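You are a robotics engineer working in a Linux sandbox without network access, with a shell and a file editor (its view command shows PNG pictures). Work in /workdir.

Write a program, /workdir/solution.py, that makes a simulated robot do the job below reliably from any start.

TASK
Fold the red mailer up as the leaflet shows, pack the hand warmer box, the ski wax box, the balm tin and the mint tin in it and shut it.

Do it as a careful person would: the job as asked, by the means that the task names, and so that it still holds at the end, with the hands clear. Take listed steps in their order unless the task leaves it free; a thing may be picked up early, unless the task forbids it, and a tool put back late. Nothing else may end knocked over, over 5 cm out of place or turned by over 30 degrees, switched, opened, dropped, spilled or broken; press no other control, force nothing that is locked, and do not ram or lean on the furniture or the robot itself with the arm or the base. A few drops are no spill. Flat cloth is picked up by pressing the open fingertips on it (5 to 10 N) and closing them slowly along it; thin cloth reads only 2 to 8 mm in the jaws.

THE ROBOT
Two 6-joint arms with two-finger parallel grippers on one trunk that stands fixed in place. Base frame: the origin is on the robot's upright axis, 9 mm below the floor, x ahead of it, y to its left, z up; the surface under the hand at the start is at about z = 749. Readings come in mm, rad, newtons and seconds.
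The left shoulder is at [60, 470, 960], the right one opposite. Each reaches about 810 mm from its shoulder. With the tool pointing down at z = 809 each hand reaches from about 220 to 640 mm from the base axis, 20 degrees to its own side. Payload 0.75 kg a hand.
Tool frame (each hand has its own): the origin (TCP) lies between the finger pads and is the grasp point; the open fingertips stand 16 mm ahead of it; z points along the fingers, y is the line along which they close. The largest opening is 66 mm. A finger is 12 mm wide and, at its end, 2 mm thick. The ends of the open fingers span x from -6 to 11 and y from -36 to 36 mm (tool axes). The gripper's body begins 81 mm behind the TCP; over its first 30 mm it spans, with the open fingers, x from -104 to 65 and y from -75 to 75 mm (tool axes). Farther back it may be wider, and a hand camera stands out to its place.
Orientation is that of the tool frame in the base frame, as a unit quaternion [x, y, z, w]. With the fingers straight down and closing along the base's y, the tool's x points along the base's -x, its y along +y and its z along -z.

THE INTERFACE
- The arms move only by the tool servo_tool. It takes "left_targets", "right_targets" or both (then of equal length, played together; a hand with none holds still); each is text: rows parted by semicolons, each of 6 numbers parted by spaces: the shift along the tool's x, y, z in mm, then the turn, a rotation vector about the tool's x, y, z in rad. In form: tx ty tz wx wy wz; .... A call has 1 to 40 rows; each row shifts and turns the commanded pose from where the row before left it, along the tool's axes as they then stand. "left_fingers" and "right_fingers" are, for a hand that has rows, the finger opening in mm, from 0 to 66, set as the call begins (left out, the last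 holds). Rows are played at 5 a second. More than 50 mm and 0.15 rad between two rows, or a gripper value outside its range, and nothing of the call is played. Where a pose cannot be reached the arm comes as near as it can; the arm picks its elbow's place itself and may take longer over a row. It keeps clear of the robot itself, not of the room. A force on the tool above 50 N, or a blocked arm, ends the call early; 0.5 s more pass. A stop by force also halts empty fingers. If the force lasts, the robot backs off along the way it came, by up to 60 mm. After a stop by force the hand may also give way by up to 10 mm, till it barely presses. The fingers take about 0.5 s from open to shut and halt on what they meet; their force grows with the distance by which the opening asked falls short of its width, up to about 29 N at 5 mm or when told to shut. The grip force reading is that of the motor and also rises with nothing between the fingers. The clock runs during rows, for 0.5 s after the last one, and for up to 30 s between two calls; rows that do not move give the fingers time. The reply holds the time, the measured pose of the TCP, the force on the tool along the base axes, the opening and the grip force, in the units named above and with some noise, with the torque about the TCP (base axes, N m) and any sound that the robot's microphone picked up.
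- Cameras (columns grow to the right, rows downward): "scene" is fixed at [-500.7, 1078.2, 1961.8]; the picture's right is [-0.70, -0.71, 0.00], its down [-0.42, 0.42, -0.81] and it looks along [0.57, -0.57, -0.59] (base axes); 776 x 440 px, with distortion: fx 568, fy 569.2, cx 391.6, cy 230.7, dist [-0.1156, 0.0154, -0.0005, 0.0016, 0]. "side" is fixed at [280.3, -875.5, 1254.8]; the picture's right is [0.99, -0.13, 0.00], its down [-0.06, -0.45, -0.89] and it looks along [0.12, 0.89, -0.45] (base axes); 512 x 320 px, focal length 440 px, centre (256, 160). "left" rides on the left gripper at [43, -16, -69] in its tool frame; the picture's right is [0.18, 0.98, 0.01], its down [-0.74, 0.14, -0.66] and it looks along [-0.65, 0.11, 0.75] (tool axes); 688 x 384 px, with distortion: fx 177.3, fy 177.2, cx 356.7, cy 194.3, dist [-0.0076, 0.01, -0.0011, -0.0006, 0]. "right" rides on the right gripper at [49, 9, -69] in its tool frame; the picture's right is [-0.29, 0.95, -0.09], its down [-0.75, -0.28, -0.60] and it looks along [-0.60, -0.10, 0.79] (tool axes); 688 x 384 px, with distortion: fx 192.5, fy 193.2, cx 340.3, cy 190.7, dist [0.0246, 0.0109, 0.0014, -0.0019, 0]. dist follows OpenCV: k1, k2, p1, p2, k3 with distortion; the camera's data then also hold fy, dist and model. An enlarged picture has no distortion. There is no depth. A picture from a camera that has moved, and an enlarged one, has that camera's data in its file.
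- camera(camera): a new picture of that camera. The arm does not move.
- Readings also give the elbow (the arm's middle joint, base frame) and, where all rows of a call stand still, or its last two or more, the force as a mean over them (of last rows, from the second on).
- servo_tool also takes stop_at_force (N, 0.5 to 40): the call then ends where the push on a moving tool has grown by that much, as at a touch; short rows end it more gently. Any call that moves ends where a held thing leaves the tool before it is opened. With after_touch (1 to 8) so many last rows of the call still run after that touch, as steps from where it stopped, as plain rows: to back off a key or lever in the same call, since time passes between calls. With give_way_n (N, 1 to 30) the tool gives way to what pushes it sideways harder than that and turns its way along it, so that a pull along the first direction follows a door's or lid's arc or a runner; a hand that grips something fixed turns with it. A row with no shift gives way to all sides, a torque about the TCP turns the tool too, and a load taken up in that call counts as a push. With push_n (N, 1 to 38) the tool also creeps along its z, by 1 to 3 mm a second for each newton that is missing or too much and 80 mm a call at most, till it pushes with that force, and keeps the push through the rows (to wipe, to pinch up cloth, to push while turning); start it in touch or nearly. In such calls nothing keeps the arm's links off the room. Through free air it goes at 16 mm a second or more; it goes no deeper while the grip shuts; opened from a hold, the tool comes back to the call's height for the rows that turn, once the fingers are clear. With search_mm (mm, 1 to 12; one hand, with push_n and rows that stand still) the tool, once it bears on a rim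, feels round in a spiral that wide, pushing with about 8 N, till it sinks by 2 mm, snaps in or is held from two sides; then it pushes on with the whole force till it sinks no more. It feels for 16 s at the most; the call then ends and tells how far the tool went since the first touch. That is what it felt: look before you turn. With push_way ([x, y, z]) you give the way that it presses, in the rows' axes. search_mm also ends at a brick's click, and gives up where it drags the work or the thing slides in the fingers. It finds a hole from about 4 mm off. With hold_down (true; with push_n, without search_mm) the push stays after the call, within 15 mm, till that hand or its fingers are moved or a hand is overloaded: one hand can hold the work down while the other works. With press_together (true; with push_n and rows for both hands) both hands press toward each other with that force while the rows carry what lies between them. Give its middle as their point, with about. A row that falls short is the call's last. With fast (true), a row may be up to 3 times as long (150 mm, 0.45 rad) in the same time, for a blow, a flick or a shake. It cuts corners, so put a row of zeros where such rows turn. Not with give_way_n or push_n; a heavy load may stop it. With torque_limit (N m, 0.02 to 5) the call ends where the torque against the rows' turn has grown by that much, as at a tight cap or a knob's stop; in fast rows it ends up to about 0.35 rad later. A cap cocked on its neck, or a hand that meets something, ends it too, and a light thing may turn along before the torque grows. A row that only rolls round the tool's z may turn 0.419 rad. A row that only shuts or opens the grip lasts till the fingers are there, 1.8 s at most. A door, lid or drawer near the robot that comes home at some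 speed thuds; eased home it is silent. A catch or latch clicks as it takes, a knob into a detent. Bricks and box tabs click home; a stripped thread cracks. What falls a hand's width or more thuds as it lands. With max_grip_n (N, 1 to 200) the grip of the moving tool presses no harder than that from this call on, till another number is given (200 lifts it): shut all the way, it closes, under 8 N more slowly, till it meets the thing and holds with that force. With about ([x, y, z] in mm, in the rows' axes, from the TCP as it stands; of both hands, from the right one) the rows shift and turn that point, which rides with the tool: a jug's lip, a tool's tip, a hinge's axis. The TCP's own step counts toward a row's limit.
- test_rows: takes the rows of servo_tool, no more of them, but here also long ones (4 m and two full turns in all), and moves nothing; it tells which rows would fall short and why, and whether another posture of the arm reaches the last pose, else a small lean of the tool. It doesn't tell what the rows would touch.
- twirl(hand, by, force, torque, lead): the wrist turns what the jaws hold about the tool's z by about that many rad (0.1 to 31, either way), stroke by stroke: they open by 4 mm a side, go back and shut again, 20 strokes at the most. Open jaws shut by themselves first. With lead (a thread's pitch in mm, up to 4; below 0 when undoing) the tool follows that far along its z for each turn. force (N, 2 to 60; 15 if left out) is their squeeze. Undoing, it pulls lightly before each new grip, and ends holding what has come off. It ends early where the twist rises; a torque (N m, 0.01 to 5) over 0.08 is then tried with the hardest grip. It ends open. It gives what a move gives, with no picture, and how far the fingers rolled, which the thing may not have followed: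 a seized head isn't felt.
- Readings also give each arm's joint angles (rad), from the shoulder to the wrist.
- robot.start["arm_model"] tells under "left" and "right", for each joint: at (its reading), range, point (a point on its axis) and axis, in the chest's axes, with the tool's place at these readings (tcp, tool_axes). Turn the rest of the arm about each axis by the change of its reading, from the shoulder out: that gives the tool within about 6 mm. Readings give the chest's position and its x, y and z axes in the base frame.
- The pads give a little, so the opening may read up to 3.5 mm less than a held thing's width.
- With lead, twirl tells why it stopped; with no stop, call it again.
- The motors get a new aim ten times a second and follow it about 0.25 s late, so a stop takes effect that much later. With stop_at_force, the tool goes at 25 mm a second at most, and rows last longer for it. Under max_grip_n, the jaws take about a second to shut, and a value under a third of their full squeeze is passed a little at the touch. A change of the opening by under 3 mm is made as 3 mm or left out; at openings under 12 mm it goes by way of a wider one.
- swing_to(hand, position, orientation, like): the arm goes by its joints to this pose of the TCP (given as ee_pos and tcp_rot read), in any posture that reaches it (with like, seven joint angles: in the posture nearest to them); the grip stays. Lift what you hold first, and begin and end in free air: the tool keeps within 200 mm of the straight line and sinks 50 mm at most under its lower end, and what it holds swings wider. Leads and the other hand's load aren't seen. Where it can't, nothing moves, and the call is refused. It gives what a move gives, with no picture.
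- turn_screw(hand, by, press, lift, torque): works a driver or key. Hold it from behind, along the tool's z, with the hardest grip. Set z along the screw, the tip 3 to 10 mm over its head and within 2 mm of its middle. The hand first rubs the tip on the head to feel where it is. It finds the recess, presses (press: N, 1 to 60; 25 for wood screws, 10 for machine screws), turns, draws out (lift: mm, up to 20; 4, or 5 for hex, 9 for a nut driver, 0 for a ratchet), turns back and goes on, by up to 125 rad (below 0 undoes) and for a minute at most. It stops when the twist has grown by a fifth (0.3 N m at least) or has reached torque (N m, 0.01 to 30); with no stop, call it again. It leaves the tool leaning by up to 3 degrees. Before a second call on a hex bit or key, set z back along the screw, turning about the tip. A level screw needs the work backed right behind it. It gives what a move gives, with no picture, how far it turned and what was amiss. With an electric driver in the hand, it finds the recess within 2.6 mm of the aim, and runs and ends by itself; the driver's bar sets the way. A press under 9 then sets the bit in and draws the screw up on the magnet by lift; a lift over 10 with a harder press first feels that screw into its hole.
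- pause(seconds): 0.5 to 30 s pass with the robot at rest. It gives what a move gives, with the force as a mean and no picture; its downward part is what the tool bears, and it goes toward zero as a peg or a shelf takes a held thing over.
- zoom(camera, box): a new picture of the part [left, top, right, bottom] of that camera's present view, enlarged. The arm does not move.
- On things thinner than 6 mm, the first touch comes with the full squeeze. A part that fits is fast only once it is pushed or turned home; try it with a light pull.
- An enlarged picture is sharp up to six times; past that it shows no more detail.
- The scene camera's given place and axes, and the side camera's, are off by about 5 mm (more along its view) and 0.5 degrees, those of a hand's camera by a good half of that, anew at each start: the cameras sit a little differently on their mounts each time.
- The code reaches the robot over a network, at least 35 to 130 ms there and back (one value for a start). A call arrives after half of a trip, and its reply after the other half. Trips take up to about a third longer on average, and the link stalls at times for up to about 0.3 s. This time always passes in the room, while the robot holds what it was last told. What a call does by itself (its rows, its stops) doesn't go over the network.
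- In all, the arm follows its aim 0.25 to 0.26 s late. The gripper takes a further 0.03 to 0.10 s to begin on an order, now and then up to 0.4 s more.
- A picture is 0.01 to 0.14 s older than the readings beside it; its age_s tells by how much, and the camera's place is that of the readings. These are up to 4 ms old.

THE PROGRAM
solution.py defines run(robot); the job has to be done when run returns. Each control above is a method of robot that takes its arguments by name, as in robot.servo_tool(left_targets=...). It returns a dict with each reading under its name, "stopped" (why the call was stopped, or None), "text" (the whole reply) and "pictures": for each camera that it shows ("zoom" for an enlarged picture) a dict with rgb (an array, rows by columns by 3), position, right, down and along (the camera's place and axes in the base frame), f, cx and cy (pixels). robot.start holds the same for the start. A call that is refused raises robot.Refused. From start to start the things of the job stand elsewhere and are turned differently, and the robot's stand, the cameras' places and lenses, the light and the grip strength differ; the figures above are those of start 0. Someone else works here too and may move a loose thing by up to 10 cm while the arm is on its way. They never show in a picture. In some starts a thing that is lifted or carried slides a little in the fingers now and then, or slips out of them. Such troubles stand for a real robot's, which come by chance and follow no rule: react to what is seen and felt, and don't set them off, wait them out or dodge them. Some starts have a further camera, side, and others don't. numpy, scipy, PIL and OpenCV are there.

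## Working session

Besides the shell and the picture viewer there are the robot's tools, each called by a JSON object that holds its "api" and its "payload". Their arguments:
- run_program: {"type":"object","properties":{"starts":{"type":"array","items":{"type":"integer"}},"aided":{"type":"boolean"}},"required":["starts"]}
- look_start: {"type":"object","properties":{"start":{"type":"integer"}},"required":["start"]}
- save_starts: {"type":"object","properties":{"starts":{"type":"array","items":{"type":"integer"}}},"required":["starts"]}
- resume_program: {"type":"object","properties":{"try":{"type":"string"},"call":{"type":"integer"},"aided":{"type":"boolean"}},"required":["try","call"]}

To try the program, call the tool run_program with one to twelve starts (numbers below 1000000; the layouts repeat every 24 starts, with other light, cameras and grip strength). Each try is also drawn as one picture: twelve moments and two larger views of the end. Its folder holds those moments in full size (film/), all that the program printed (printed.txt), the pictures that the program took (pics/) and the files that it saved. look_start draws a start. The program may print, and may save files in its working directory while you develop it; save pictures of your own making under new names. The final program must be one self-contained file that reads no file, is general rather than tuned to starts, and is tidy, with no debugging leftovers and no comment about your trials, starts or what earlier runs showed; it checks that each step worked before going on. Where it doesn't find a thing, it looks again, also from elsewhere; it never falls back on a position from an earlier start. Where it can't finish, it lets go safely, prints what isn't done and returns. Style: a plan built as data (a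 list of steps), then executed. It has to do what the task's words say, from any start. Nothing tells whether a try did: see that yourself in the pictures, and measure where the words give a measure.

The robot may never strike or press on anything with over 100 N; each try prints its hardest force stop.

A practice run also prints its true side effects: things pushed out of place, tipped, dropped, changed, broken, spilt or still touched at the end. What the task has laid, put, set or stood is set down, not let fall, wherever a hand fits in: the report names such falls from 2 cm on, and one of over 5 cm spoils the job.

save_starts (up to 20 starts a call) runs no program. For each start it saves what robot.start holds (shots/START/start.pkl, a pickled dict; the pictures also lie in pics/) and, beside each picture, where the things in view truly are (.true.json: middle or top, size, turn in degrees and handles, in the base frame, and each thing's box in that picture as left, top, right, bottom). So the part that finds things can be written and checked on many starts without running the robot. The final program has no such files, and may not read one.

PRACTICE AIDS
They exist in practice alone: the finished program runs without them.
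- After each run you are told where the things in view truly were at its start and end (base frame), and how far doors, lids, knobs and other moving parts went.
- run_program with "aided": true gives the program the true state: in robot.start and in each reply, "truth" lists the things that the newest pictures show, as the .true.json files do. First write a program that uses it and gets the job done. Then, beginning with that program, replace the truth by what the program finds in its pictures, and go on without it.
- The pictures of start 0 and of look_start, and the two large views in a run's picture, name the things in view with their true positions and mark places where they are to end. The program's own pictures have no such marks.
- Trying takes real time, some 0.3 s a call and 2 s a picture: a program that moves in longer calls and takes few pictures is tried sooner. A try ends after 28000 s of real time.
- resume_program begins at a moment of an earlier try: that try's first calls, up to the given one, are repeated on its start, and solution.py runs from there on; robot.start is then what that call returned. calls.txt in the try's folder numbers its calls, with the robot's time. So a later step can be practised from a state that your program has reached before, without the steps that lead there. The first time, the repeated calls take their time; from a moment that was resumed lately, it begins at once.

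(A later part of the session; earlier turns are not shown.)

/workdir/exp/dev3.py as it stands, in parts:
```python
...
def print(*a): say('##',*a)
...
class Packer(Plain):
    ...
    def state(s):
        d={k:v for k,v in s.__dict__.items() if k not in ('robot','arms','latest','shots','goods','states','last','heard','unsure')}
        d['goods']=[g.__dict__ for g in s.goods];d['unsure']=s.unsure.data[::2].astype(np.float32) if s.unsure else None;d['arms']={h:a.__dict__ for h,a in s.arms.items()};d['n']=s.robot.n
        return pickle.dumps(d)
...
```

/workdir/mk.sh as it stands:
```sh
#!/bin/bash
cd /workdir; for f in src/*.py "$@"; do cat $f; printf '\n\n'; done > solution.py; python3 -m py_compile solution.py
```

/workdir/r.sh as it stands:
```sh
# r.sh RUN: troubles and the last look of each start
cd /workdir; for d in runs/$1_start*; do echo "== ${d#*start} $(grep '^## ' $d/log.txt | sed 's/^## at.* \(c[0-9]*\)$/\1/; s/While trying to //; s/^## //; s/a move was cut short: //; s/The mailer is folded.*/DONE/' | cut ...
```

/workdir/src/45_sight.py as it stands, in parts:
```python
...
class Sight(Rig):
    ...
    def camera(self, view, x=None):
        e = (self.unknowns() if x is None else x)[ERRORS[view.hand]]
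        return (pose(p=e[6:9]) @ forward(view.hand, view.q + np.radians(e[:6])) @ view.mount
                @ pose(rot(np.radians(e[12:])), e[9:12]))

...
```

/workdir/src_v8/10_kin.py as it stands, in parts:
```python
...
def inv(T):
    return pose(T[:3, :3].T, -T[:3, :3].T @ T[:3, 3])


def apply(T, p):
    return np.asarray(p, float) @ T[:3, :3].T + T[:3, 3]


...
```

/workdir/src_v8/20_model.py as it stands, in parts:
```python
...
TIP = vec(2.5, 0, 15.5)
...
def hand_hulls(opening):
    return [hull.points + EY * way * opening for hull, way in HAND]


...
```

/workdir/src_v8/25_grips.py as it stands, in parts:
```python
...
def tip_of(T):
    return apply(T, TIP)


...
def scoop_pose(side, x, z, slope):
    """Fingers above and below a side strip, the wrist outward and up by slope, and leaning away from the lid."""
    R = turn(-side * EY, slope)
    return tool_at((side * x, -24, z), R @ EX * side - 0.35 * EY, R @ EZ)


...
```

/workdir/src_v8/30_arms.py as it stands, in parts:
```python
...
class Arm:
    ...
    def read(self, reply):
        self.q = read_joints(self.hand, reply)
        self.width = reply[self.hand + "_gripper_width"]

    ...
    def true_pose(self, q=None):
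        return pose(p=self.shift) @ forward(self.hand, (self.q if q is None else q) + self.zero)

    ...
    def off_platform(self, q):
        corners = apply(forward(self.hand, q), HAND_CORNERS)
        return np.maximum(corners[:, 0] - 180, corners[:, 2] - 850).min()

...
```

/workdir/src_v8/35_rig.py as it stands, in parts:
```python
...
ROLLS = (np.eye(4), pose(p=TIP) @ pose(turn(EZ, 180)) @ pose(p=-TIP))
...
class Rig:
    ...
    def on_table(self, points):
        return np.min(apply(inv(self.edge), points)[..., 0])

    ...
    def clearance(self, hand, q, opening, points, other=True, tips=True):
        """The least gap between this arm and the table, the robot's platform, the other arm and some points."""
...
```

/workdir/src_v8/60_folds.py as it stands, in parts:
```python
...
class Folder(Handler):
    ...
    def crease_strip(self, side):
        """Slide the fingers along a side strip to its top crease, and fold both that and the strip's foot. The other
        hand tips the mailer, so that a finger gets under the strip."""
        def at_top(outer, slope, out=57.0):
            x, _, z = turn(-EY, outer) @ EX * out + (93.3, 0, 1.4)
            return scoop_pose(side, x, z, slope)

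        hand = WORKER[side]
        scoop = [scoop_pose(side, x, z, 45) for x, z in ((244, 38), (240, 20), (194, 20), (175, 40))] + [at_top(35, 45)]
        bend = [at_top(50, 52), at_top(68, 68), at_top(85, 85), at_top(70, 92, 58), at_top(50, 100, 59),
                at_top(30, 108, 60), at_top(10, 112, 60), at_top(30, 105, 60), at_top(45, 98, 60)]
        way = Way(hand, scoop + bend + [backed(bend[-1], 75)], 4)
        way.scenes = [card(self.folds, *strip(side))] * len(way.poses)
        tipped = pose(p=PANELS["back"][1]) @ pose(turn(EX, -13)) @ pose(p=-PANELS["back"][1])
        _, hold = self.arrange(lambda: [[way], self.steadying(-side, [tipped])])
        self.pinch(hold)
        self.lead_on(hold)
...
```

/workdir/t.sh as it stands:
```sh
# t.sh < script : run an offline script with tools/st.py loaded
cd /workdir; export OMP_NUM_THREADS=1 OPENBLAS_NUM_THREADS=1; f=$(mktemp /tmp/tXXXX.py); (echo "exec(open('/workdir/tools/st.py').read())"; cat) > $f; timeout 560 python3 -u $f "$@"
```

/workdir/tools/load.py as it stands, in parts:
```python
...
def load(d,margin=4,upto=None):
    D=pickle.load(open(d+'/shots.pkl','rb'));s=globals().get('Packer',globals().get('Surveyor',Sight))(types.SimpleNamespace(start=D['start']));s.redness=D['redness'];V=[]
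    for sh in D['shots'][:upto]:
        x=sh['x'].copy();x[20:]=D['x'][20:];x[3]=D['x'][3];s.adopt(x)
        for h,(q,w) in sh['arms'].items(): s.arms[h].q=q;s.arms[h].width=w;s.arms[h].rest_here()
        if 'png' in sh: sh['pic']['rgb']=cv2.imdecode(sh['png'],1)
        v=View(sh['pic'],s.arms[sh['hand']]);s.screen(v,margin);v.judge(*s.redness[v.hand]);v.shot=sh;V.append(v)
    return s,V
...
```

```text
truly, parts that move: red mailer right back ear turns from 90 (shut) to 0 (open) degrees: 0 at the start, -0.3 to 133.5 on the way, 89.5 at the end; red mailer right lid wing turns from 90 (shut) to 0 (open) degrees: 0 at the start, 0 to 111.2 on the way, 88.9 at the end; red mailer right wall top turns from 90 (shut) to 0 (open) degrees: -0 at the start, -0 to 99.4 on the way, 92 at the end; red mailer right outer wall turns from 90 (shut) to 0 (open) degrees: -0 at the start, -0 to 90.4 on the way, 89.5 at the end; red mailer right inner wall turns from 90 (shut) to 0 (open) degrees: -0 at the start, -0 to 109.1 on the way, 87.2 at the end; red mailer left outer wall turns from 90 (shut) to 0 (open) degrees: -0 at the start, -3.7 to 90.4 on the way, 89.6 at the end; red mailer left wall top turns from 90 (shut) to 0 (open) degrees: -0 at the start, -0 to 99.6 on the way, 94.6 at the end; red mailer left inner wall turns from 90 (shut) to 0 (open) degrees: -0 at the start, -0 to 108.7 on the way, 85.8 at the end

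start 57: the program ran to its end; ended at 1771 s after 1010 calls; force stops 0; side effects: none; picture: runs/092_start57/film.png
truly, at the start (base frame, mm): red mailer middle [499.0, -24.0, 733.0], turned 81.0 degrees; hand warmer box middle [447.0, -326.0, 740.0], turned 77.0 degrees; red mailer inside top [495.0, -23.0, 735.0], turned 81.0 degrees; ski wax box middle [258.0, 153.0, 740.0], turned 45.0 degrees; balm tin middle [313.0, -269.0, 741.0], turned -78.0 degrees; mint tin middle [420.0, 214.0, 740.0], turned 170.0 degrees; red mailer right lid wing middle [357.0, 103.0, 733.0], turned to 0.0 degrees (shut 90.0, open 0.0); red mailer right back ear middle [438.0, 100.0, 733.0], turned to 0.0 degrees (shut 90.0, open 0.0); red mailer left lid wing middle [325.0, -100.0, 733.0], turned to 0.0 degrees (shut 90.0, open 0.0); red mailer lid middle [341.0, 2.0, 733.0], turned to -0.0 degrees (shut 90.0, open 0.0); red mailer tuck flap middle [267.0, 13.0, 733.0], turned to -0.0 degrees (shut 90.0, open 0.0); red mailer left back ear middle [403.0, -122.0, 733.0], turned to 0.0 degrees (shut 90.0, open 0.0); red mailer back wall middle [419.0, -11.0, 733.0], turned to -0.0 degrees (shut 90.0, open 0.0); red mailer right wall top middle [523.0, 129.0, 733.0], turned to -0.0 degrees (shut 90.0, open 0.0); red mailer right outer wall middle [518.0, 97.0, 733.0], turned to -0.0 degrees (shut 90.0, open 0.0); red mailer right inner wall middle [528.0, 160.0, 733.0], turned to -0.0 degrees (shut 90.0, open 0.0)
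truly, at the end (base frame, mm): red mailer middle [453.0, -49.0, 733.0], turned -109.0 degrees; hand warmer box middle [470.0, -26.0, 743.0], turned -19.0 degrees; red mailer inside top [457.0, -51.0, 735.0], turned -109.0 degrees; ski wax box middle [449.0, -86.0, 743.0], turned -19.0 degrees; balm tin middle [467.0, -27.0, 761.0], turned -160.0 degrees; mint tin middle [450.0, -82.0, 760.0], turned 161.0 degrees; red mailer right wall top middle [424.0, -135.0, 791.0], turned to 88.0 degrees (shut 90.0, open 0.0); red mailer right outer wall middle [423.0, -138.0, 762.0], turned to 89.5 degrees (shut 90.0, open 0.0); red mailer right back ear middle [451.0, -144.0, 760.0], turned to 89.4 degrees (shut 90.0, open 0.0); red mailer right front ear middle [396.0, -125.0, 761.0], turned to 89.4 degrees (shut 90.0, open 0.0); red mailer right inner wall middle [425.0, -131.0, 763.0], turned to 91.2 degrees (shut 90.0, open 0.0); red mailer right lid wing middle [428.0, -128.0, 768.0], turned to 88.9 degrees (shut 90.0, open 0.0); leaflet middle [713.0, 360.0, 864.0], turned -69.0 degrees; red mailer lid middle [454.0, -49.0, 789.0], turned to 91.3 degrees (shut 90.0, open 0.0); red mailer left front ear middle [455.0, 45.0, 761.0], turned to 89.4 degrees (shut 90.0, open 0.0)
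truly, parts that move: red mailer right lid wing turns from 90 (shut) to 0 (open) degrees: 0 at the start, 0 to 110.9 on the way, 88.9 at the end; red mailer right back ear turns from 90 (shut) to 0 (open) degrees: 0 at the start, -0.7 to 133 on the way, 89.4 at the end; red mailer left lid wing turns from 90 (shut) to 0 (open) degrees: 0 at the start, 0 to 111.2 on the way, 88.2 at the end; red mailer lid turns from 90 (shut) to 0 (open) degrees: -0 at the start, -1 to 91.4 on the way, 91.3 at the end; red mailer tuck flap turns from 90 (shut) to 0 (open) degrees: -0 at the start, -0.3 to 123.1 on the way, 88.2 at the end; red mailer left back ear turns from 90 (shut) to 0 (open) degrees: 0 at the start, -1.4 to 132.1 on the way, 89.5 at the end; red mailer back wall turns from 90 (shut) to 0 (open) degrees: -0 at the start, -0.1 to 136.1 on the way, 91.3 at the end; red mailer right wall top turns from 90 (shut) to 0 (open) degrees: -0 at the start, -0.1 to 98.3 on the way, 88 at the end

start 65: the program ran to its end; ended at 1811 s after 1034 calls; force stops 0; side effects: none; picture: runs/092_start65/film.png
truly, at the start (base frame, mm): red mailer middle [439.0, -74.0, 734.0], turned 72.0 degrees; hand warmer box middle [593.0, -220.0, 741.0], turned 1.0 degrees; red mailer inside top [435.0, -73.0, 736.0], turned 72.0 degrees; ski wax box middle [282.0, 259.0, 741.0], turned 1.0 degrees; balm tin middle [476.0, 229.0, 741.0], turned 48.0 degrees; mint tin middle [459.0, -424.0, 742.0], turned -70.0 degrees; red mailer left wall top middle [392.0, -222.0, 734.0], turned to -0.0 degrees (shut 90.0, open 0.0); red mailer left inner wall middle [382.0, -252.0, 734.0], turned to -0.0 degrees (shut 90.0, open 0.0); red mailer left outer wall middle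 [402.0, -191.0, 734.0], turned to -0.0 degrees (shut 90.0, open 0.0); red mailer left front ear middle [480.0, -205.0, 734.0], turned to -0.0 degrees (shut 90.0, open 0.0); red mailer left back ear middle [329.0, -157.0, 734.0], turned to 0.0 degrees (shut 90.0, open 0.0); red mailer right lid wing middle [318.0, 73.0, 734.0], turned to 0.0 degrees (shut 90.0, open 0.0); red mailer right back ear middle [398.0, 57.0, 734.0], turned to 0.0 degrees (shut 90.0, open 0.0); red mailer left lid wing middle [255.0, -124.0, 734.0], turned to 0.0 degrees (shut 90.0, open 0.0); red mailer front wall middle [515.0, -99.0, 734.0], turned to 0.0 degrees (shut 90.0, open 0.0); red mailer lid middle [287.0, -26.0, 734.0], turned to -0.0 degrees (shut 90.0, open 0.0)
truly, at the end (base frame, mm): red mailer middle [451.0, -50.0, 734.0], turned -107.0 degrees; hand warmer box middle [468.0, -20.0, 744.0], turned 163.0 degrees; red mailer inside top [455.0, -51.0, 736.0], turned -107.0 degrees; ski wax box middle [449.0, -81.0, 744.0], turned -17.0 degrees; balm tin middle [468.0, -23.0, 761.0], turned -122.0 degrees; mint tin middle [450.0, -81.0, 762.0], turned -17.0 degrees; red mailer right wall top middle [425.0, -136.0, 792.0], turned to 89.2 degrees (shut 90.0, open 0.0); red mailer right outer wall middle [424.0, -139.0, 764.0], turned to 89.5 degrees (shut 90.0, open 0.0); red mailer right front ear middle [397.0, -127.0, 762.0], turned to 89.4 degrees (shut 90.0, open 0.0); red mailer right inner wall middle [426.0, -132.0, 764.0], turned to 90.1 degrees (shut 90.0, open 0.0); red mailer right lid wing middle [428.0, -129.0, 769.0], turned to 88.9 degrees (shut 90.0, open 0.0); red mailer right back ear middle [452.0, -144.0, 761.0], turned to 89.4 degrees (shut 90.0, open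 0.0); leaflet middle [675.0, 273.0, 865.0], turned -74.0 degrees; red mailer lid middle [451.0, -50.0, 790.0], turned to 91.3 degrees (shut 90.0, open 0.0); red mailer front wall middle [401.0, -35.0, 763.0], turned to 89.1 degrees (shut 90.0, open 0.0); red mailer tuck flap middle [404.0, -35.0, 762.0], turned to 88.2 degrees (shut 90.0, open 0.0)
truly, parts that move: red mailer left wall top turns from 90 (shut) to 0 (open) degrees: -0 at the start, -0 to 99.6 on the way, 94.5 at the end; red mailer left inner wall turns from 90 (shut) to 0 (open) degrees: -0 at the start, -0 to 98.2 on the way, 84.8 at the end; red mailer left outer wall turns from 90 (shut) to 0 (open) degrees: -0 at the start, -0.3 to 90.4 on the way, 89.5 at the end; red mailer left front ear turns from 90 (shut) to 0 (open) degrees: -0 at the start, -22.7 to 146.9 on the way, 89.4 at the end; red mailer left back ear turns from 90 (shut) to 0 (open) degrees: 0 at the start, -1.4 to 132.6 on the way, 89.5 at the end; red mailer right lid wing turns from 90 (shut) to 0 (open) degrees: 0 at the start, 0 to 110.5 on the way, 88.9 at the end; red mailer right back ear turns from 90 (shut) to 0 (open) degrees: 0 at the start, -1.7 to 132.3 on the way, 89.4 at the end; red mailer left lid wing turns from 90 (shut) to 0 (open) degrees: 0 at the start, 0 to 111.5 on the way, 88.9 at the end

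start 80: the program ran to its end; ended at 1846 s after 1018 calls; force stops 0; side effects: none; picture: runs/092_start80/film.png
truly, at the start (base frame, mm): red mailer middle [418.0, 45.0, 733.0], turned 154.0 degrees; hand warmer box middle [248.0, 269.0, 741.0], turned -88.0 degrees; red mailer inside top [416.0, 42.0, 735.0], turned 154.0 degrees; ski wax box middle [503.0, -327.0, 741.0], turned 179.0 degrees; balm tin middle [425.0, 207.0, 741.0], turned -140.0 degrees; mint tin middle [333.0, -374.0, 740.0], turned -142.0 degrees; red mailer right front ear middle [352.0, 166.0, 733.0], turned to -0.0 degrees (shut 90.0, open 0.0); red mailer right outer wall middle [308.0, 100.0, 733.0], turned to -0.0 degrees (shut 90.0, open 0.0); red mailer right wall top middle [279.0, 114.0, 733.0], turned to -0.0 degrees (shut 90.0, open 0.0); red mailer right inner wall middle [251.0, 128.0, 733.0], turned to -0.0 degrees (shut 90.0, open 0.0); red mailer tuck flap middle [314.0, -165.0, 733.0], turned to -0.0 degrees (shut 90.0, open 0.0); red mailer lid middle [347.0, -98.0, 733.0], turned to -0.0 degrees (shut 90.0, open 0.0); red mailer right back ear middle [282.0, 24.0, 733.0], turned to 0.0 degrees (shut 90.0, open 0.0); red mailer front wall middle [454.0, 117.0, 733.0], turned to 0.0 degrees (shut 90.0, open 0.0); red mailer right lid wing middle [255.0, -52.0, 733.0], turned to 0.0 degrees (shut 90.0, open 0.0); red mailer left lid wing middle [439.0, -144.0, 733.0], turned to 0.0 degrees (shut 90.0, open 0.0)
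truly, at the end (base frame, mm): red mailer middle [460.0, -77.0, 733.0], turned -114.0 degrees; hand warmer box middle [475.0, -52.0, 744.0], turned 156.0 degrees; red mailer inside top [464.0, -78.0, 735.0], turned -114.0 degrees; ski wax box middle [454.0, -112.0, 744.0], turned -25.0 degrees; balm tin middle [479.0, -53.0, 762.0], turned 119.0 degrees; mint tin middle [448.0, -109.0, 762.0], turned -24.0 degrees; red mailer right wall top middle [423.0, -159.0, 791.0], turned to 91.2 degrees (shut 90.0, open 0.0); leaflet middle [614.0, 323.0, 864.0], turned -67.0 degrees; red mailer right outer wall middle [422.0, -162.0, 762.0], turned to 89.5 degrees (shut 90.0, open 0.0); red mailer right back ear middle [449.0, -171.0, 760.0], turned to 89.4 degrees (shut 90.0, open 0.0); red mailer right inner wall middle [425.0, -155.0, 763.0], turned to 88.1 degrees (shut 90.0, open 0.0); red mailer right lid wing middle [427.0, -152.0, 768.0], turned to 88.9 degrees (shut 90.0, open 0.0); red mailer right front ear middle [396.0, -147.0, 761.0], turned to 89.4 degrees (shut 90.0, open 0.0); red mailer lid middle [461.0, -77.0, 789.0], turned to 91.4 degrees (shut 90.0, open 0.0); red mailer back wall middle [507.0, -98.0, 762.0], turned to 91.3 degrees (shut 90.0, open 0.0); red mailer tuck flap middle [416.0, -57.0, 761.0], turned to 88.2 degrees (shut 90.0, open 0.0)
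truly, parts that move: red mailer right front ear turns from 90 (shut) to 0 (open) degrees: -0 at the start, -14.8 to 146.4 on the way, 89.4 at the end; red mailer right outer wall turns from 90 (shut) to 0 (open) degrees: -0 at the start, -0 to 90.4 on the way, 89.5 at the end; red mailer right wall top turns from 90 (shut) to 0 (open) degrees: -0 at the start, -0 to 99.1 on the way, 91.2 at the end; red mailer right inner wall turns from 90 (shut) to 0 (open) degrees: -0 at the start, -0 to 104.6 on the way, 88.1 at the end; red mailer tuck flap turns from 90 (shut) to 0 (open) degrees: -0 at the start, -0 to 113.6 on the way, 88.2 at the end; red mailer lid turns from 90 (shut) to 0 (open) degrees: -0 at the start, -1.5 to 91.4 on the way, 91.4 at the end; red mailer right back ear turns from 90 (shut) to 0 (open) degrees: 0 at the start, -3.1 to 133.6 on the way, 89.4 at the end; red mailer front wall turns from 90 (shut) to 0 (open) degrees: 0 at the start, -0.2 to 144 on the way, 89.2 at the end
```

```bash
cd /workdir; ./r.sh 092 | cut -c1-260; grep -n -B6 -A8 "force" runs/092_start44/log.txt | cut -c1-200 | tr -s ' '; grep -c "SWING\|LAG" runs/092_*/log.txt | tr '\n' ' '; grep -h TEXT runs/092_*/log.txt | sed 's/row [0-9]*//' | cut -c1-120 | sort | uniq -c
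```

```text
== 42 DONE; | shut c851 t1528 v126:2 cpu1 (456 -62 -111) d1,0,-1 lid=92 tuck=90 w+=87 t-=90/95 w-=91
== 43 DONE; | shut c873 t1591 v127:2 cpu1 (449 -55 -112) d1,1,-1 lid=92 tuck=90 t+=90/83 i+=90/96 w+=90 t-=90/95
== 44 raise the right side wall and roll it in: stopped in row 8 (right hand): the force on the tool passed its limi;c468;DONE; | shut c901 t1614 v130:2 cpu1 (450 -61 -110) d1,-1,0 lid=92 tuck=90 w+=90 t-=90/95 w-=86
== 47 clear the middle of the table: the hand warmer box has been moved.;c142;DONE; | shut c883 t1543 v132:2 cpu1 (448 -53 -114) d3,0,0 lid=92 tuck=90 w+=89 t-=90/95 w-=86
== 48 clear the middle of the table: the balm tin has been moved.;c160;DONE; | shut c942 t1645 v140:3 cpu4 (461 -73 -112) d-1,1,0 lid=92 tuck=90 w+=87 t-=90/95 w-=88
== 50 clear the middle of the table: the hand warmer box has been moved.;c137;DONE; | shut c949 t1722 v142:2 cpu1 (443 -56 -110) d2,-1,0 lid=92 tuck=90 w+=88 w-=86
== 51 DONE; | shut c993 t1788 v144:2 cpu1 (456 -68 -112) d-1,1,0 lid=92 tuck=90 w+=89 w-=88
== 53 clear the middle of the table: the balm tin has been moved.;c164;DONE; | shut c927 t1631 v138:2 cpu1 (448 -47 -112) d0,-2,0 lid=83/91 tuck=90 w+=85/89 t-=90/95 w-=85
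== 55 pack the ski wax box: the ski wax box has been moved.;c688;DONE; | shut c923 t1627 v137:2 cpu1 (449 -65 -113) d-2,-1,0 lid=88 tuck=90 w+=87 w-=92
== 57 pack the balm tin: the balm tin has been moved.;c818;DONE; | shut c1008 t1766 v144:2 cpu1 (446 -48 -109) d1,2,0 lid=92 tuck=90 w+=89 w-=85
== 65 clear the middle of the table: the hand warmer box has been moved.;c153;DONE; | shut c1032 t1805 v156:2 cpu1 (451 -54 -107) d0,2,0 lid=92 tuck=90 w+=89 w-=91
== 80 DONE; | shut c1017 t1842 v152:2 cpu1 (461 -79 -114) d0,2,0 lid=92 tuck=90 w+=90 t-=90/95 w-=92/89
153-# shift c456 t815 v78:2 cpu1 (403 -19 -79) d0,-2,0 F=84 fe-=79/86
154- glance v80
155- pinch c462 l 0,0,-1 w25.9 
156- pinch c463 l 0,1,-1 w1.9 
157- lead_ c464 l 1,-2,-1 w1.9 F=87
158- lead_ c465 l 0,0,-2 w1.9 d-2,-4,0 tilt12 
159: TEXT ['stopped in row 8 (right hand): the force on the tool passed its limit at 50 N (the readings are from after the stop)']
160- creas c468 r 0,0,0 w37.1 d-2,-5,0 tilt12 
161:## While trying to raise the right side wall and roll it in: a move was cut short: stopped in row 8 (right hand): the force on the tool passed its limit at 50 N (the readings are from after the st
162-## at [('<lambda>', 2071), ('roll_side', 1830), ('crease_strip', 1752), ('work', 678), ('move', 641), ('play', 2185), ('play', 618), ('heed', 498)] c468
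163- relea c470 l -2,0,-4 w19.8 d-1,-4,1 tilt2 
164- relea c472 l 1,-1,1 w19.8 d0,-5,1 F=85
165- relea c474 r -5,0,5 w53.1 d0,-5,1 
166- relea c476 r 0,1,0 w55.4 d0,-5,1 
167-# recover c484 t854 v81:2 cpu1 (405 -18 -80) d-1,-3,-1 fe+=93/87 fe-=79/86
168- glance v83
169- pinch c490 l -1,1,-2 w25.9 
runs/092_start42/log.txt:0 runs/092_start43/log.txt:2 runs/092_start44/log.txt:1 runs/092_start47/log.txt:0 runs/092_start48/log.txt:0 runs/092_start50/log.txt:1 runs/092_start51/log.txt:0 runs/092_start53/log.txt:0 runs/092_start55/log.txt:0 runs/092_start57/log.txt:0 runs/092_start65/log.txt:2 runs/092_start80/log.txt:2      24   TEXT ['heard: click']
     17   TEXT ['stopped in  (left hand): the held thing left the tool']
      1   TEXT ['stopped in  (right hand): the force on the tool passed its limit at 50 N (the readings are from after the stop)
     33   TEXT ['stopped in  (right hand): the held thing left the tool']
```

```bash
cd /workdir && sed -n '465,470p' runs/092_start44/calls.txt | cut -c1-400; grep -h "^# cal" runs/092_*/log.txt | tr -s ' ' | tr '\n' ' '; echo; grep -h -A1 "lead_.*tilt1[0-9]" runs/092_*/log.txt | grep creas | awk '{print $3,$4,$7,$8}' | tr '\n' ';'; grep -h "SWING\|LAG" runs/092_*/log.txt | tr -s ' ' | cut -c1-150
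```

```text
465 828.6 s servo_tool
466 831.3 s swing_to
467 832.5 s servo_tool
468 834.5 s servo_tool
469 835.3 s swing_to
470 836.3 s servo_tool
# cal [-1.8 6.9 -0.3] # cal [-1.8 1.1 1.1] # cal [-0. 2.1 -0.1] # cal [ 1.1 0.8 -1. ] # cal [ 2. -0.1 -1.4] # cal [ 0.3 -1.1 0.5] # cal [-2. -0.5 0.3] # cal [ 2.1 3. -0.9] # cal [-0.7 -0.5 0.6] # cal [-8.2 2.9 0.9] # cal [-1.4 -2.7 -0.2] # cal [-0.7 -1.1 -0.6] 
r -1,0,-1  ;l 1,-1,0  ;r 0,-1,0  ;l -1,0,-1  ;r 0,-1,0 tilt14 ;l -1,0,-1  ;r 0,0,1 tilt13 ;l -1,-1,-1 tilt12 ;r 1,0,0  ;l 0,-1,0  ;r 1,0,0  ;l -1,-1,-2 tilt12 ;r 0,-1,-1  ;l 0,-1,-2  ;r -1,-1,0  ;l 0,-2,0  ;r 0,0,0  ;l 0,-1,-1  ;r 0,1,0  ;l -1,-1,-1  ;r 0,1,2  ;l 0,0,-2  ;r 1,0,1  ;l -1,-2,-1  ; LAG right [41. 35. 97. 28. 28. 12.] [ 0.2 -1.1 -0.3 0.8 0. -0. ] [4.6, 5.3, 4.2]
 LAG right [46. 34. 99. -0. 25. 39.] [ 0.5 -1.4 -0.3 0.2 -0.4 0.5] [-0.1, 1.9, 5.3]
 SWING c6 left [-9.3 6.5 18.8] [-35.9 20.5 91.1 -3.2 -74.9 -0.2] [-0.1 -1.9 0. -0.1 -0.1 0. ] [-6.4, 4.1, -1.4]
 SWING c947 right [ 1. 0.6 15.2] [ 30. 9.4 120.3 -110.8 -30.8 -107. ] [ 0. -2. 0.1 -0. 0.1 -0.1] [-1.9, 0.2, 1.3]
 SWING c548 right [ 4.9 9.9 -22.9] [ 61.4 26.1 82.8 -14.5 -68.2 -37.2] [ 0.1 2.6 -0.5 0.2 -0.5 -0.5] [3.2, 5.8, -3.2]
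 LAG right [ 51. 39. 95. -31. 31. 63.] [-1.5 -1.4 -0.5 1.1 -0.4 4.9] [-2.7, -14.2, 13.9]
 LAG right [ 55. 42. 91. -36. 36. 66.] [-1.6 -1.7 -0.5 0.9 -0.4 5.3] [-0.9, -13.0, 16.1]
 LAG right [ 55. 42. 90. -38. 40. 66.] [-1.1 -1.9 -0.7 0.8 -0.4 5.5] [-0.7, -10.8, 16.0]
```

```bash
cd /workdir && cat > solution.py <<'E'
import pickle
def run(robot):
    pickle.dump(robot.start, open('st.pkl','wb'))
    robot.camera(camera="right")
    robot.camera(camera="left")
E
```

```text
(no output)
```

{"api": "resume_program", "payload": {"try": "092_start44", "call": 468, "aided": true}}

```text
start 44: the program ran to its end; ended at 835 s after 2 calls; force stops 1, the hardest at 50 N; side effects: post box front is still touched; picture: runs/093_start44/film.png
truly, at the start (base frame, mm): red mailer middle [317.0, 216.0, 739.0], turned -120.0 degrees; hand warmer box middle [423.0, -240.0, 747.0], turned 43.0 degrees; red mailer inside top [321.0, 214.0, 741.0], turned -120.0 degrees; ski wax box middle [313.0, 457.0, 747.0], turned 82.0 degrees; balm tin middle [416.0, 460.0, 747.0], turned 127.0 degrees; mint tin middle [303.0, -190.0, 746.0], turned 62.0 degrees; red mailer right inner wall middle [226.0, 54.0, 739.0], turned to -0.0 degrees (shut 90.0, open 0.0); red mailer right back ear middle [331.0, 79.0, 739.0], turned to 0.0 degrees (shut 90.0, open 0.0); red mailer right wall top middle [241.0, 81.0, 739.0], turned to -0.0 degrees (shut 90.0, open 0.0); red mailer right outer wall middle [257.0, 109.0, 739.0], turned to -0.0 degrees (shut 90.0, open 0.0); red mailer right lid wing middle [406.0, 48.0, 739.0], turned to 0.0 degrees (shut 90.0, open 0.0); red mailer left front ear middle [304.0, 353.0, 739.0], turned to -0.0 degrees (shut 90.0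, open 0.0); red mailer left outer wall middle [378.0, 323.0, 739.0], turned to -0.0 degrees (shut 90.0, open 0.0); red mailer left wall top middle [394.0, 351.0, 739.0], turned to -0.0 degrees (shut 90.0, open 0.0); red mailer left inner wall middle [409.0, 378.0, 739.0], turned to -0.0 degrees (shut 90.0, open 0.0); red mailer left back ear middle [442.0, 275.0, 739.0], turned to 0.0 degrees (shut 90.0, open 0.0)
truly, at the end (base frame, mm): red mailer middle [406.0, -23.0, 751.0], turned -79.0 degrees; hand warmer box middle [420.0, -412.0, 747.0], turned 0.0 degrees; red mailer inside top [410.0, -22.0, 751.0], turned -79.0 degrees; ski wax box middle [313.0, 457.0, 747.0], turned 82.0 degrees; balm tin middle [416.0, 460.0, 747.0], turned 127.0 degrees; mint tin middle [539.0, -412.0, 746.0], turned 1.0 degrees; red mailer left front ear middle [365.0, 63.0, 784.0], turned to 85.6 degrees (shut 90.0, open 0.0); red mailer front wall middle [361.0, -31.0, 790.0], turned to 88.6 degrees (shut 90.0, open 0.0); red mailer right inner wall middle [441.0, -206.0, 752.0], turned to -0.0 degrees (shut 90.0, open 0.0); red mailer right wall top middle [435.0, -175.0, 752.0], turned to 0.0 degrees (shut 90.0, open 0.0); red mailer left outer wall middle [382.0, 97.0, 750.0], turned to 0.4 degrees (shut 90.0, open 0.0); red mailer left back ear middle [432.0, 78.0, 775.0], turned to 80.2 degrees (shut 90.0, open 0.0); red mailer right outer wall middle [429.0, -143.0, 752.0], turned to 0.0 degrees (shut 90.0, open 0.0); red mailer left wall top middle [376.0, 129.0, 751.0], turned to 0.9 degrees (shut 90.0, open 0.0); red mailer back wall middle [470.0, -10.0, 765.0], turned to 71.4 degrees (shut 90.0, open 0.0); red mailer left inner wall middle [370.0, 160.0, 751.0],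 turned to 0.8 degrees (shut 90.0, open 0.0)
truly, parts that move: red mailer right inner wall turns from 90 (shut) to 0 (open) degrees: -0 at the start, -0 to -0 on the way, -0 at the end; red mailer right back ear turns from 90 (shut) to 0 (open) degrees: 0 at the start, -1.6 to 133.1 on the way, 78.5 at the end; red mailer right wall top turns from 90 (shut) to 0 (open) degrees: -0 at the start, -0 to 0.1 on the way, 0 at the end; red mailer right outer wall turns from 90 (shut) to 0 (open) degrees: -0 at the start, -0 to 1 on the way, 0 at the end; red mailer right lid wing turns from 90 (shut) to 0 (open) degrees: 0 at the start, 0 to 0.9 on the way, 0.9 at the end; red mailer left front ear turns from 90 (shut) to 0 (open) degrees: -0 at the start, -16.5 to 144.8 on the way, 85.6 at the end; red mailer left outer wall turns from 90 (shut) to 0 (open) degrees: -0 at the start, -2.8 to 1.3 on the way, 0.4 at the end; red mailer left wall top turns from 90 (shut) to 0 (open) degrees: -0 at the start, -0 to 1.3 on the way, 0.9 at the end
```

```bash
cd /workdir && ./mk.sh && ls runs/093_start44/pics | tr '\n' ' '; ./t.sh <<'E'
r=pickle.load(open('runs/093_start44/st.pkl','rb'));print([l for l in r['text'].split('\n') if 'right' in l or 'stop' in l])
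P=state('092_start44',456);a=P.arms['right'];a.read(r);T=inv(P.box)@a.true_pose();print(tip_of(T),np.degrees(a.q),[apply(T,c)[:,2].min().round(1) for c in hand_hulls(a.width)])
l=P.arms['left'];l.read(r);print('other gap',P.clearance('right',a.q,a.width,P.things,True,False),'plat',a.off_platform(a.q))
for roll in ROLLS: print([apply(scoop_pose(1,220,20,45)@roll,c)[:,2].min().round(1) for c in hand_hulls(38)])
print(P.errors[:9],P.errors[15:24],P.table,apply(a.true_pose(),TIP),P.on_table(apply(a.true_pose(),TIP)))
E
```

```text
523_right.json 523_right.png 524_left.json 524_left.png ['right_ee_pos: [412.9, -257.3, 761.6]', 'right_tcp_rot: [-0.078, 0.915, 0.377, 0.118]', 'right_force: [0.7, 4.9, 0.4]', 'right_ft_torque: [-0.09, 0.02, -0.1]', 'right_gripper_width: 37.1', 'right_grasp_force: 0.1', 'right_joint angles: [0.218, 0.586, 0.0, 2.168, 1.607, 0.717, -1.414]', 'right_elbow: [271.0, -422.9, 1177.0]', "right joints allow a turn about the tool's z of: [4.363, -1.571]", 'stops so far: 1, the hardest at 50 N', 'stopped in row 8 (right hand): the force on the tool passed its limit at 50 N (the readings are from after the stop); the commanded pose is now the measured one']
[229.5 -23.8  19.4] [ 12.5  33.6 124.2  92.1  41.1 -81. ] [np.float64(31.3), np.float64(3.7), np.float64(23.4), np.float64(70.6), np.float64(119.3), np.float64(35.5), np.float64(103.9)]
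other gap 14.903389944450401 plat 134.3904082805629
[np.float64(32.1), np.float64(4.0), np.float64(23.8), np.float64(71.0), np.float64(119.5), np.float64(35.4), np.float64(104.7)]
[np.float64(4.0), np.float64(32.1), np.float64(22.7), np.float64(65.6), np.float64(118.3), np.float64(63.7), np.float64(55.9)]
[-0.1 -0.1  0.3  0.7 -0.1 -0.4  0.   1.7  0.8] [-0.6 -0.4 -0.3  2.8  0.4  4.7  0.  -1.9 -0.5] 737.5104077367073 [ 423.8 -249.1  756.9] 218.036485956052
```

```bash
cd /workdir && python3 - <<'E'
import sys; sys.path.insert(0,'tools'); from ed import *
sub('60','((244, 38), (240, 20), (194, 20), (175, 40))','((244, 38), (240, 22), (194, 22), (175, 40))')
E
./mk.sh && cp solution.py final_v1.py && awk 'length>120' solution.py | wc -l; wc -l solution.py; grep -n "open(\|pickle\|truth\|start [0-9]\|trial\|debug" solution.py | head; python3 -m pyflakes solution.py 2>&1 | head -3; head -32 solution.py
```

```text
0
2102 solution.py
1974:    def reopen(self):
2008:            return self.reopen()
python3.13: No module named pyflakes
"""Folds the red mailer, packs four things in it and shuts it.

The plan at the end of this file is a list of steps, each with a move and a check. The hands' cameras are fitted to a
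model of the mailer; that gives the arms' errors first, and after each move the mailer's place and its creases' angles.
A move is made only where both arms have room for it; elsewhere the mailer is first slid to a better place.
"""
import collections
import contextlib
import copy
import functools
import itertools
import math
import re

import cv2
import numpy as np
from scipy.spatial import ConvexHull, cKDTree
from scipy.spatial.distance import cdist
from scipy.spatial.transform import Rotation

HANDS = ("left", "right")
SIDE = {"left": 1.0, "right": -1.0}
OTHER = {"left": "right", "right": "left"}
EX, EY, EZ = np.eye(3)
NOTHING = np.zeros((0, 3))


# ---------------------------------------------------------------- poses

def vec(*a):
    return np.array(a, float)
```

{"api": "run_program", "payload": {"starts": [97,100,102,106,107,108,109,110,111,112,117,118]}}

```text
start 97: the program ran to its end; ended at 1489 s after 863 calls; force stops 0; side effects: none; picture: runs/094_start97/film.png
truly, at the start (base frame, mm): red mailer middle [377.0, 11.0, 737.0], turned -33.0 degrees; hand warmer box middle [325.0, -325.0, 743.0], turned 150.0 degrees; red mailer inside top [380.0, 15.0, 738.0], turned -33.0 degrees; ski wax box middle [301.0, -211.0, 745.0], turned -179.0 degrees; balm tin middle [607.0, 218.0, 745.0], turned 56.0 degrees; mint tin middle [453.0, 403.0, 744.0], turned 85.0 degrees; red mailer right front ear middle [429.0, -116.0, 737.0], turned to -0.0 degrees (shut 90.0, open 0.0); red mailer front wall middle [334.0, -56.0, 737.0], turned to 0.0 degrees (shut 90.0, open 0.0); red mailer left lid wing middle [378.0, 201.0, 737.0], turned to 0.0 degrees (shut 90.0, open 0.0); red mailer right outer wall middle [480.0, -55.0, 737.0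], turned to -0.0 degrees (shut 90.0, open 0.0); red mailer right wall top middle [507.0, -73.0, 737.0], turned to -0.0 degrees (shut 90.0, open 0.0); red mailer left back ear middle [326.0, 139.0, 737.0], turned to 0.0 degrees (shut 90.0, open 0.0); red mailer right inner wall middle [534.0, -90.0, 737.0], turned to -0.0 degrees (shut 90.0, open 0.0); red mailer lid middle [464.0, 145.0, 737.0], turned to -0.0 degrees (shut 90.0, open 0.0); red mailer back wall middle [421.0, 79.0, 737.0], turned to -0.0 degrees (shut 90.0, open 0.0); red mailer tuck flap middle [505.0, 208.0, 737.0], turned to -0.0 degrees (shut 90.0, open 0.0)
truly, at the end (base frame, mm): red mailer middle [445.0, -53.0, 737.0], turned -109.0 degrees; hand warmer box middle [462.0, -24.0, 746.0], turned -18.0 degrees; red mailer inside top [449.0, -54.0, 738.0], turned -109.0 degrees; ski wax box middle [445.0, -91.0, 748.0], turned -19.0 degrees; balm tin middle [458.0, -24.0, 764.0], turned -65.0 degrees; mint tin middle [443.0, -85.0, 766.0], turned -19.0 degrees; red mailer right wall top middle [417.0, -138.0, 795.0], turned to 92.6 degrees (shut 90.0, open 0.0); red mailer right outer wall middle [416.0, -142.0, 766.0], turned to 89.5 degrees (shut 90.0, open 0.0); red mailer right back ear middle [444.0, -147.0, 764.0], turned to 89.5 degrees (shut 90.0, open 0.0); red mailer right front ear middle [389.0, -129.0, 765.0], turned to 89.4 degrees (shut 90.0, open 0.0); red mailer right inner wall middle [418.0, -135.0, 766.0], turned to 86.7 degrees (shut 90.0, open 0.0); red mailer right lid wing middle [420.0, -131.0, 771.0], turned to 88.9 degrees (shut 90.0, open 0.0); red mailer lid middle [446.0, -53.0, 793.0], turned to 91.3 degrees (shut 90.0, open 0.0); red mailer back wall middle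 [494.0, -69.0, 766.0], turned to 91.3 degrees (shut 90.0, open 0.0); red mailer front wall middle [396.0, -36.0, 766.0], turned to 89.1 degrees (shut 90.0, open 0.0); red mailer tuck flap middle [399.0, -37.0, 765.0], turned to 88.2 degrees (shut 90.0, open 0.0)
truly, parts that move: red mailer right front ear turns from 90 (shut) to 0 (open) degrees: -0 at the start, -23.8 to 146.8 on the way, 89.4 at the end; red mailer front wall turns from 90 (shut) to 0 (open) degrees: 0 at the start, 0 to 146.2 on the way, 89.1 at the end; red mailer left lid wing turns from 90 (shut) to 0 (open) degrees: 0 at the start, 0 to 111.5 on the way, 88.9 at the end; red mailer right outer wall turns from 90 (shut) to 0 (open) degrees: -0 at the start, -1.6 to 90.4 on the way, 89.5 at the end; red mailer right wall top turns from 90 (shut) to 0 (open) degrees: -0 at the start, -0.1 to 99.2 on the way, 92.6 at the end; red mailer left back ear turns from 90 (shut) to 0 (open) degrees: 0 at the start, -1.4 to 134.2 on the way, 89.5 at the end; red mailer right inner wall turns from 90 (shut) to 0 (open) degrees: -0 at the start, -0 to 107.4 on the way, 86.7 at the end; red mailer lid turns from 90 (shut) to 0 (open) degrees: -0 at the start, -0.9 to 91.4 on the way, 91.3 at the end
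The mailer is folded, packed and shut.

start 100: the program ran to its end; ended at 1759 s after 968 calls; force stops 0; side effects: none; picture: runs/094_start100/film.png
truly, at the start (base frame, mm): red mailer middle [387.0, 106.0, 747.0], turned 119.0 degrees; hand warmer box middle [634.0, -131.0, 755.0], turned -110.0 degrees; red mailer inside top [384.0, 104.0, 749.0], turned 119.0 degrees; ski wax box middle [343.0, 356.0, 755.0], turned 176.0 degrees; balm tin middle [284.0, -449.0, 755.0], turned 132.0 degrees; mint tin middle [498.0, 334.0, 754.0], turned -134.0 degrees; red mailer right front ear middle [401.0, 243.0, 747.0], turned to -0.0 degrees (shut 90.0, open 0.0); red mailer right wall top middle [311.0, 241.0, 747.0], turned to -0.0 degrees (shut 90.0, open 0.0); red mailer left lid wing middle [298.0, -62.0, 747.0], turned to 0.0 degrees (shut 90.0, open 0.0); red mailer right inner wall middle [296.0, 269.0, 747.0], turned to 0.0 degrees (shut 90.0, open 0.0); red mailer right outer wall middle [327.0, 213.0, 747.0], turned to -0.0 degrees (shut 90.0, open 0.0); red mailer left back ear middle [373.0, -30.0, 747.0], turned to 0.0 degrees (shut 90.0, open 0.0); red mailer left wall top middle [463.0, -29.0, 747.0], turned to -0.0 degrees (shut 90.0, open 0.0); red mailer left outer wall middle [447.0, 0.0, 747.0], turned to -0.0 degrees (shut 90.0, open 0.0); red mailer left inner wall middle [478.0, -56.0, 747.0], turned to -0.0 degrees (shut 90.0, open 0.0); red mailer front wall middle [457.0, 146.0, 747.0], turned to 0.0 degrees (shut 90.0, open 0.0)
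truly, at the end (base frame, mm): red mailer middle [445.0, -50.0, 747.0], turned -111.0 degrees; hand warmer box middle [464.0, -27.0, 758.0], turned -22.0 degrees; red mailer inside top [449.0, -52.0, 749.0], turned -111.0 degrees; ski wax box middle [437.0, -81.0, 758.0], turned 158.0 degrees; balm tin middle [463.0, -21.0, 776.0], turned -75.0 degrees; mint tin middle [437.0, -83.0, 775.0], turned 158.0 degrees; red mailer right wall top middle [412.0, -134.0, 805.0], turned to 92.7 degrees (shut 90.0, open 0.0); red mailer right outer wall middle [411.0, -137.0, 777.0], turned to 89.5 degrees (shut 90.0, open 0.0); red mailer right back ear middle [439.0, -144.0, 775.0], turned to 89.4 degrees (shut 90.0, open 0.0); red mailer right inner wall middle [413.0, -131.0, 777.0], turned to 86.6 degrees (shut 90.0, open 0.0); red mailer right lid wing middle [416.0, -127.0, 782.0], turned to 88.9 degrees (shut 90.0, open 0.0); red mailer right front ear middle [385.0, -123.0, 775.0], turned to 89.4 degrees (shut 90.0, open 0.0); red mailer lid middle [445.0, -50.0, 803.0], turned to 91.5 degrees (shut 90.0, open 0.0); red mailer back wall middle [492.0, -69.0, 777.0], turned to 91.2 degrees (shut 90.0, open 0.0); red mailer tuck flap middle [399.0, -32.0, 775.0], turned to 88.1 degrees (shut 90.0, open 0.0); red mailer front wall middle [397.0, -31.0, 776.0], turned to 89.3 degrees (shut 90.0, open 0.0)
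truly, parts that move: red mailer right front ear turns from 90 (shut) to 0 (open) degrees: -0 at the start, -23.7 to 146 on the way, 89.4 at the end; red mailer right wall top turns from 90 (shut) to 0 (open) degrees: -0 at the start, -0 to 98.2 on the way, 92.7 at the end; red mailer left lid wing turns from 90 (shut) to 0 (open) degrees: 0 at the start, 0 to 111.6 on the way, 88.1 at the end; red mailer right inner wall turns from 90 (shut) to 0 (open) degrees: 0 at the start, 0 to 107.9 on the way, 86.6 at the end; red mailer right outer wall turns from 90 (shut) to 0 (open) degrees: -0 at the start, -0 to 90.4 on the way, 89.5 at the end; red mailer left back ear turns from 90 (shut) to 0 (open) degrees: 0 at the start, -1.4 to 132.7 on the way, 89.5 at the end; red mailer left wall top turns from 90 (shut) to 0 (open) degrees: -0 at the start, -0 to 100.7 on the way, 88.8 at the end; red mailer left outer wall turns from 90 (shut) to 0 (open) degrees: -0 at the start, -0 to 90.4 on the way, 89.6 at the end
The mailer is folded, packed and shut.

start 102: the program ran to its end; ended at 1640 s after 917 calls; force stops 0; side effects: none; picture: runs/094_start102/film.png
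truly, at the start (base frame, mm): red mailer middle [402.0, 118.0, 742.0], turned -84.0 degrees; hand warmer box middle [440.0, 470.0, 750.0], turned -103.0 degrees; red mailer inside top [406.0, 118.0, 744.0], turned -84.0 degrees; ski wax box middle [520.0, -150.0, 750.0], turned 126.0 degrees; balm tin middle [271.0, 324.0, 751.0], turned 32.0 degrees; mint tin middle [338.0, -217.0, 750.0], turned -149.0 degrees; red mailer right front ear middle [336.0, -3.0, 742.0], turned to -0.0 degrees (shut 90.0, open 0.0); red mailer right outer wall middle [415.0, -4.0, 742.0], turned to -0.0 degrees (shut 90.0, open 0.0); red mailer right wall top middle [419.0, -36.0, 742.0], turned to -0.0 degrees (shut 90.0, open 0.0); red mailer front wall middle [322.0, 109.0, 742.0], turned to 0.0 degrees (shut 90.0, open 0.0); red mailer right inner wall middle [423.0, -67.0, 742.0], turned to -0.0 degrees (shut 90.0, open 0.0); red mailer left inner wall middle [381.0, 303.0, 742.0], turned to -0.0 degrees (shut 90.0, open 0.0); red mailer left wall top middle [384.0, 272.0, 742.0], turned to -0.0 degrees (shut 90.0, open 0.0); red mailer left outer wall middle [388.0, 240.0, 742.0], turned to -0.0 degrees (shut 90.0, open 0.0); red mailer left back ear middle [468.0, 238.0, 742.0], turned to 0.0 degrees (shut 90.0, open 0.0); red mailer right back ear middle [493.0, 15.0, 742.0], turned to 0.0 degrees (shut 90.0, open 0.0)
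truly, at the end (base frame, mm): red mailer middle [448.0, -64.0, 742.0], turned -110.0 degrees; hand warmer box middle [462.0, -38.0, 753.0], turned 161.0 degrees; red mailer inside top [452.0, -66.0, 744.0], turned -110.0 degrees; ski wax box middle [447.0, -98.0, 753.0], turned 160.0 degrees; balm tin middle [464.0, -38.0, 772.0], turned 19.0 degrees; mint tin middle [449.0, -97.0, 770.0], turned -18.0 degrees; red mailer right wall top middle [418.0, -149.0, 801.0], turned to 82.1 degrees (shut 90.0, open 0.0); red mailer right outer wall middle [417.0, -152.0, 772.0], turned to 89.6 degrees (shut 90.0, open 0.0); red mailer right front ear middle [390.0, -139.0, 770.0], turned to 89.4 degrees (shut 90.0, open 0.0); red mailer right inner wall middle [419.0, -146.0, 773.0], turned to 97.1 degrees (shut 90.0, open 0.0); red mailer right back ear middle [445.0, -159.0, 770.0], turned to 89.5 degrees (shut 90.0, open 0.0); red mailer right lid wing middle [421.0, -142.0, 777.0], turned to 88.9 degrees (shut 90.0, open 0.0); leaflet middle [653.0, 523.0, 874.0], turned -89.0 degrees; red mailer lid middle [448.0, -64.0, 798.0], turned to 91.4 degrees (shut 90.0, open 0.0); red mailer front wall middle [399.0, -47.0, 771.0], turned to 89.1 degrees (shut 90.0, open 0.0); red mailer tuck flap middle [402.0, -48.0, 770.0], turned to 88.2 degrees (shut 90.0, open 0.0)
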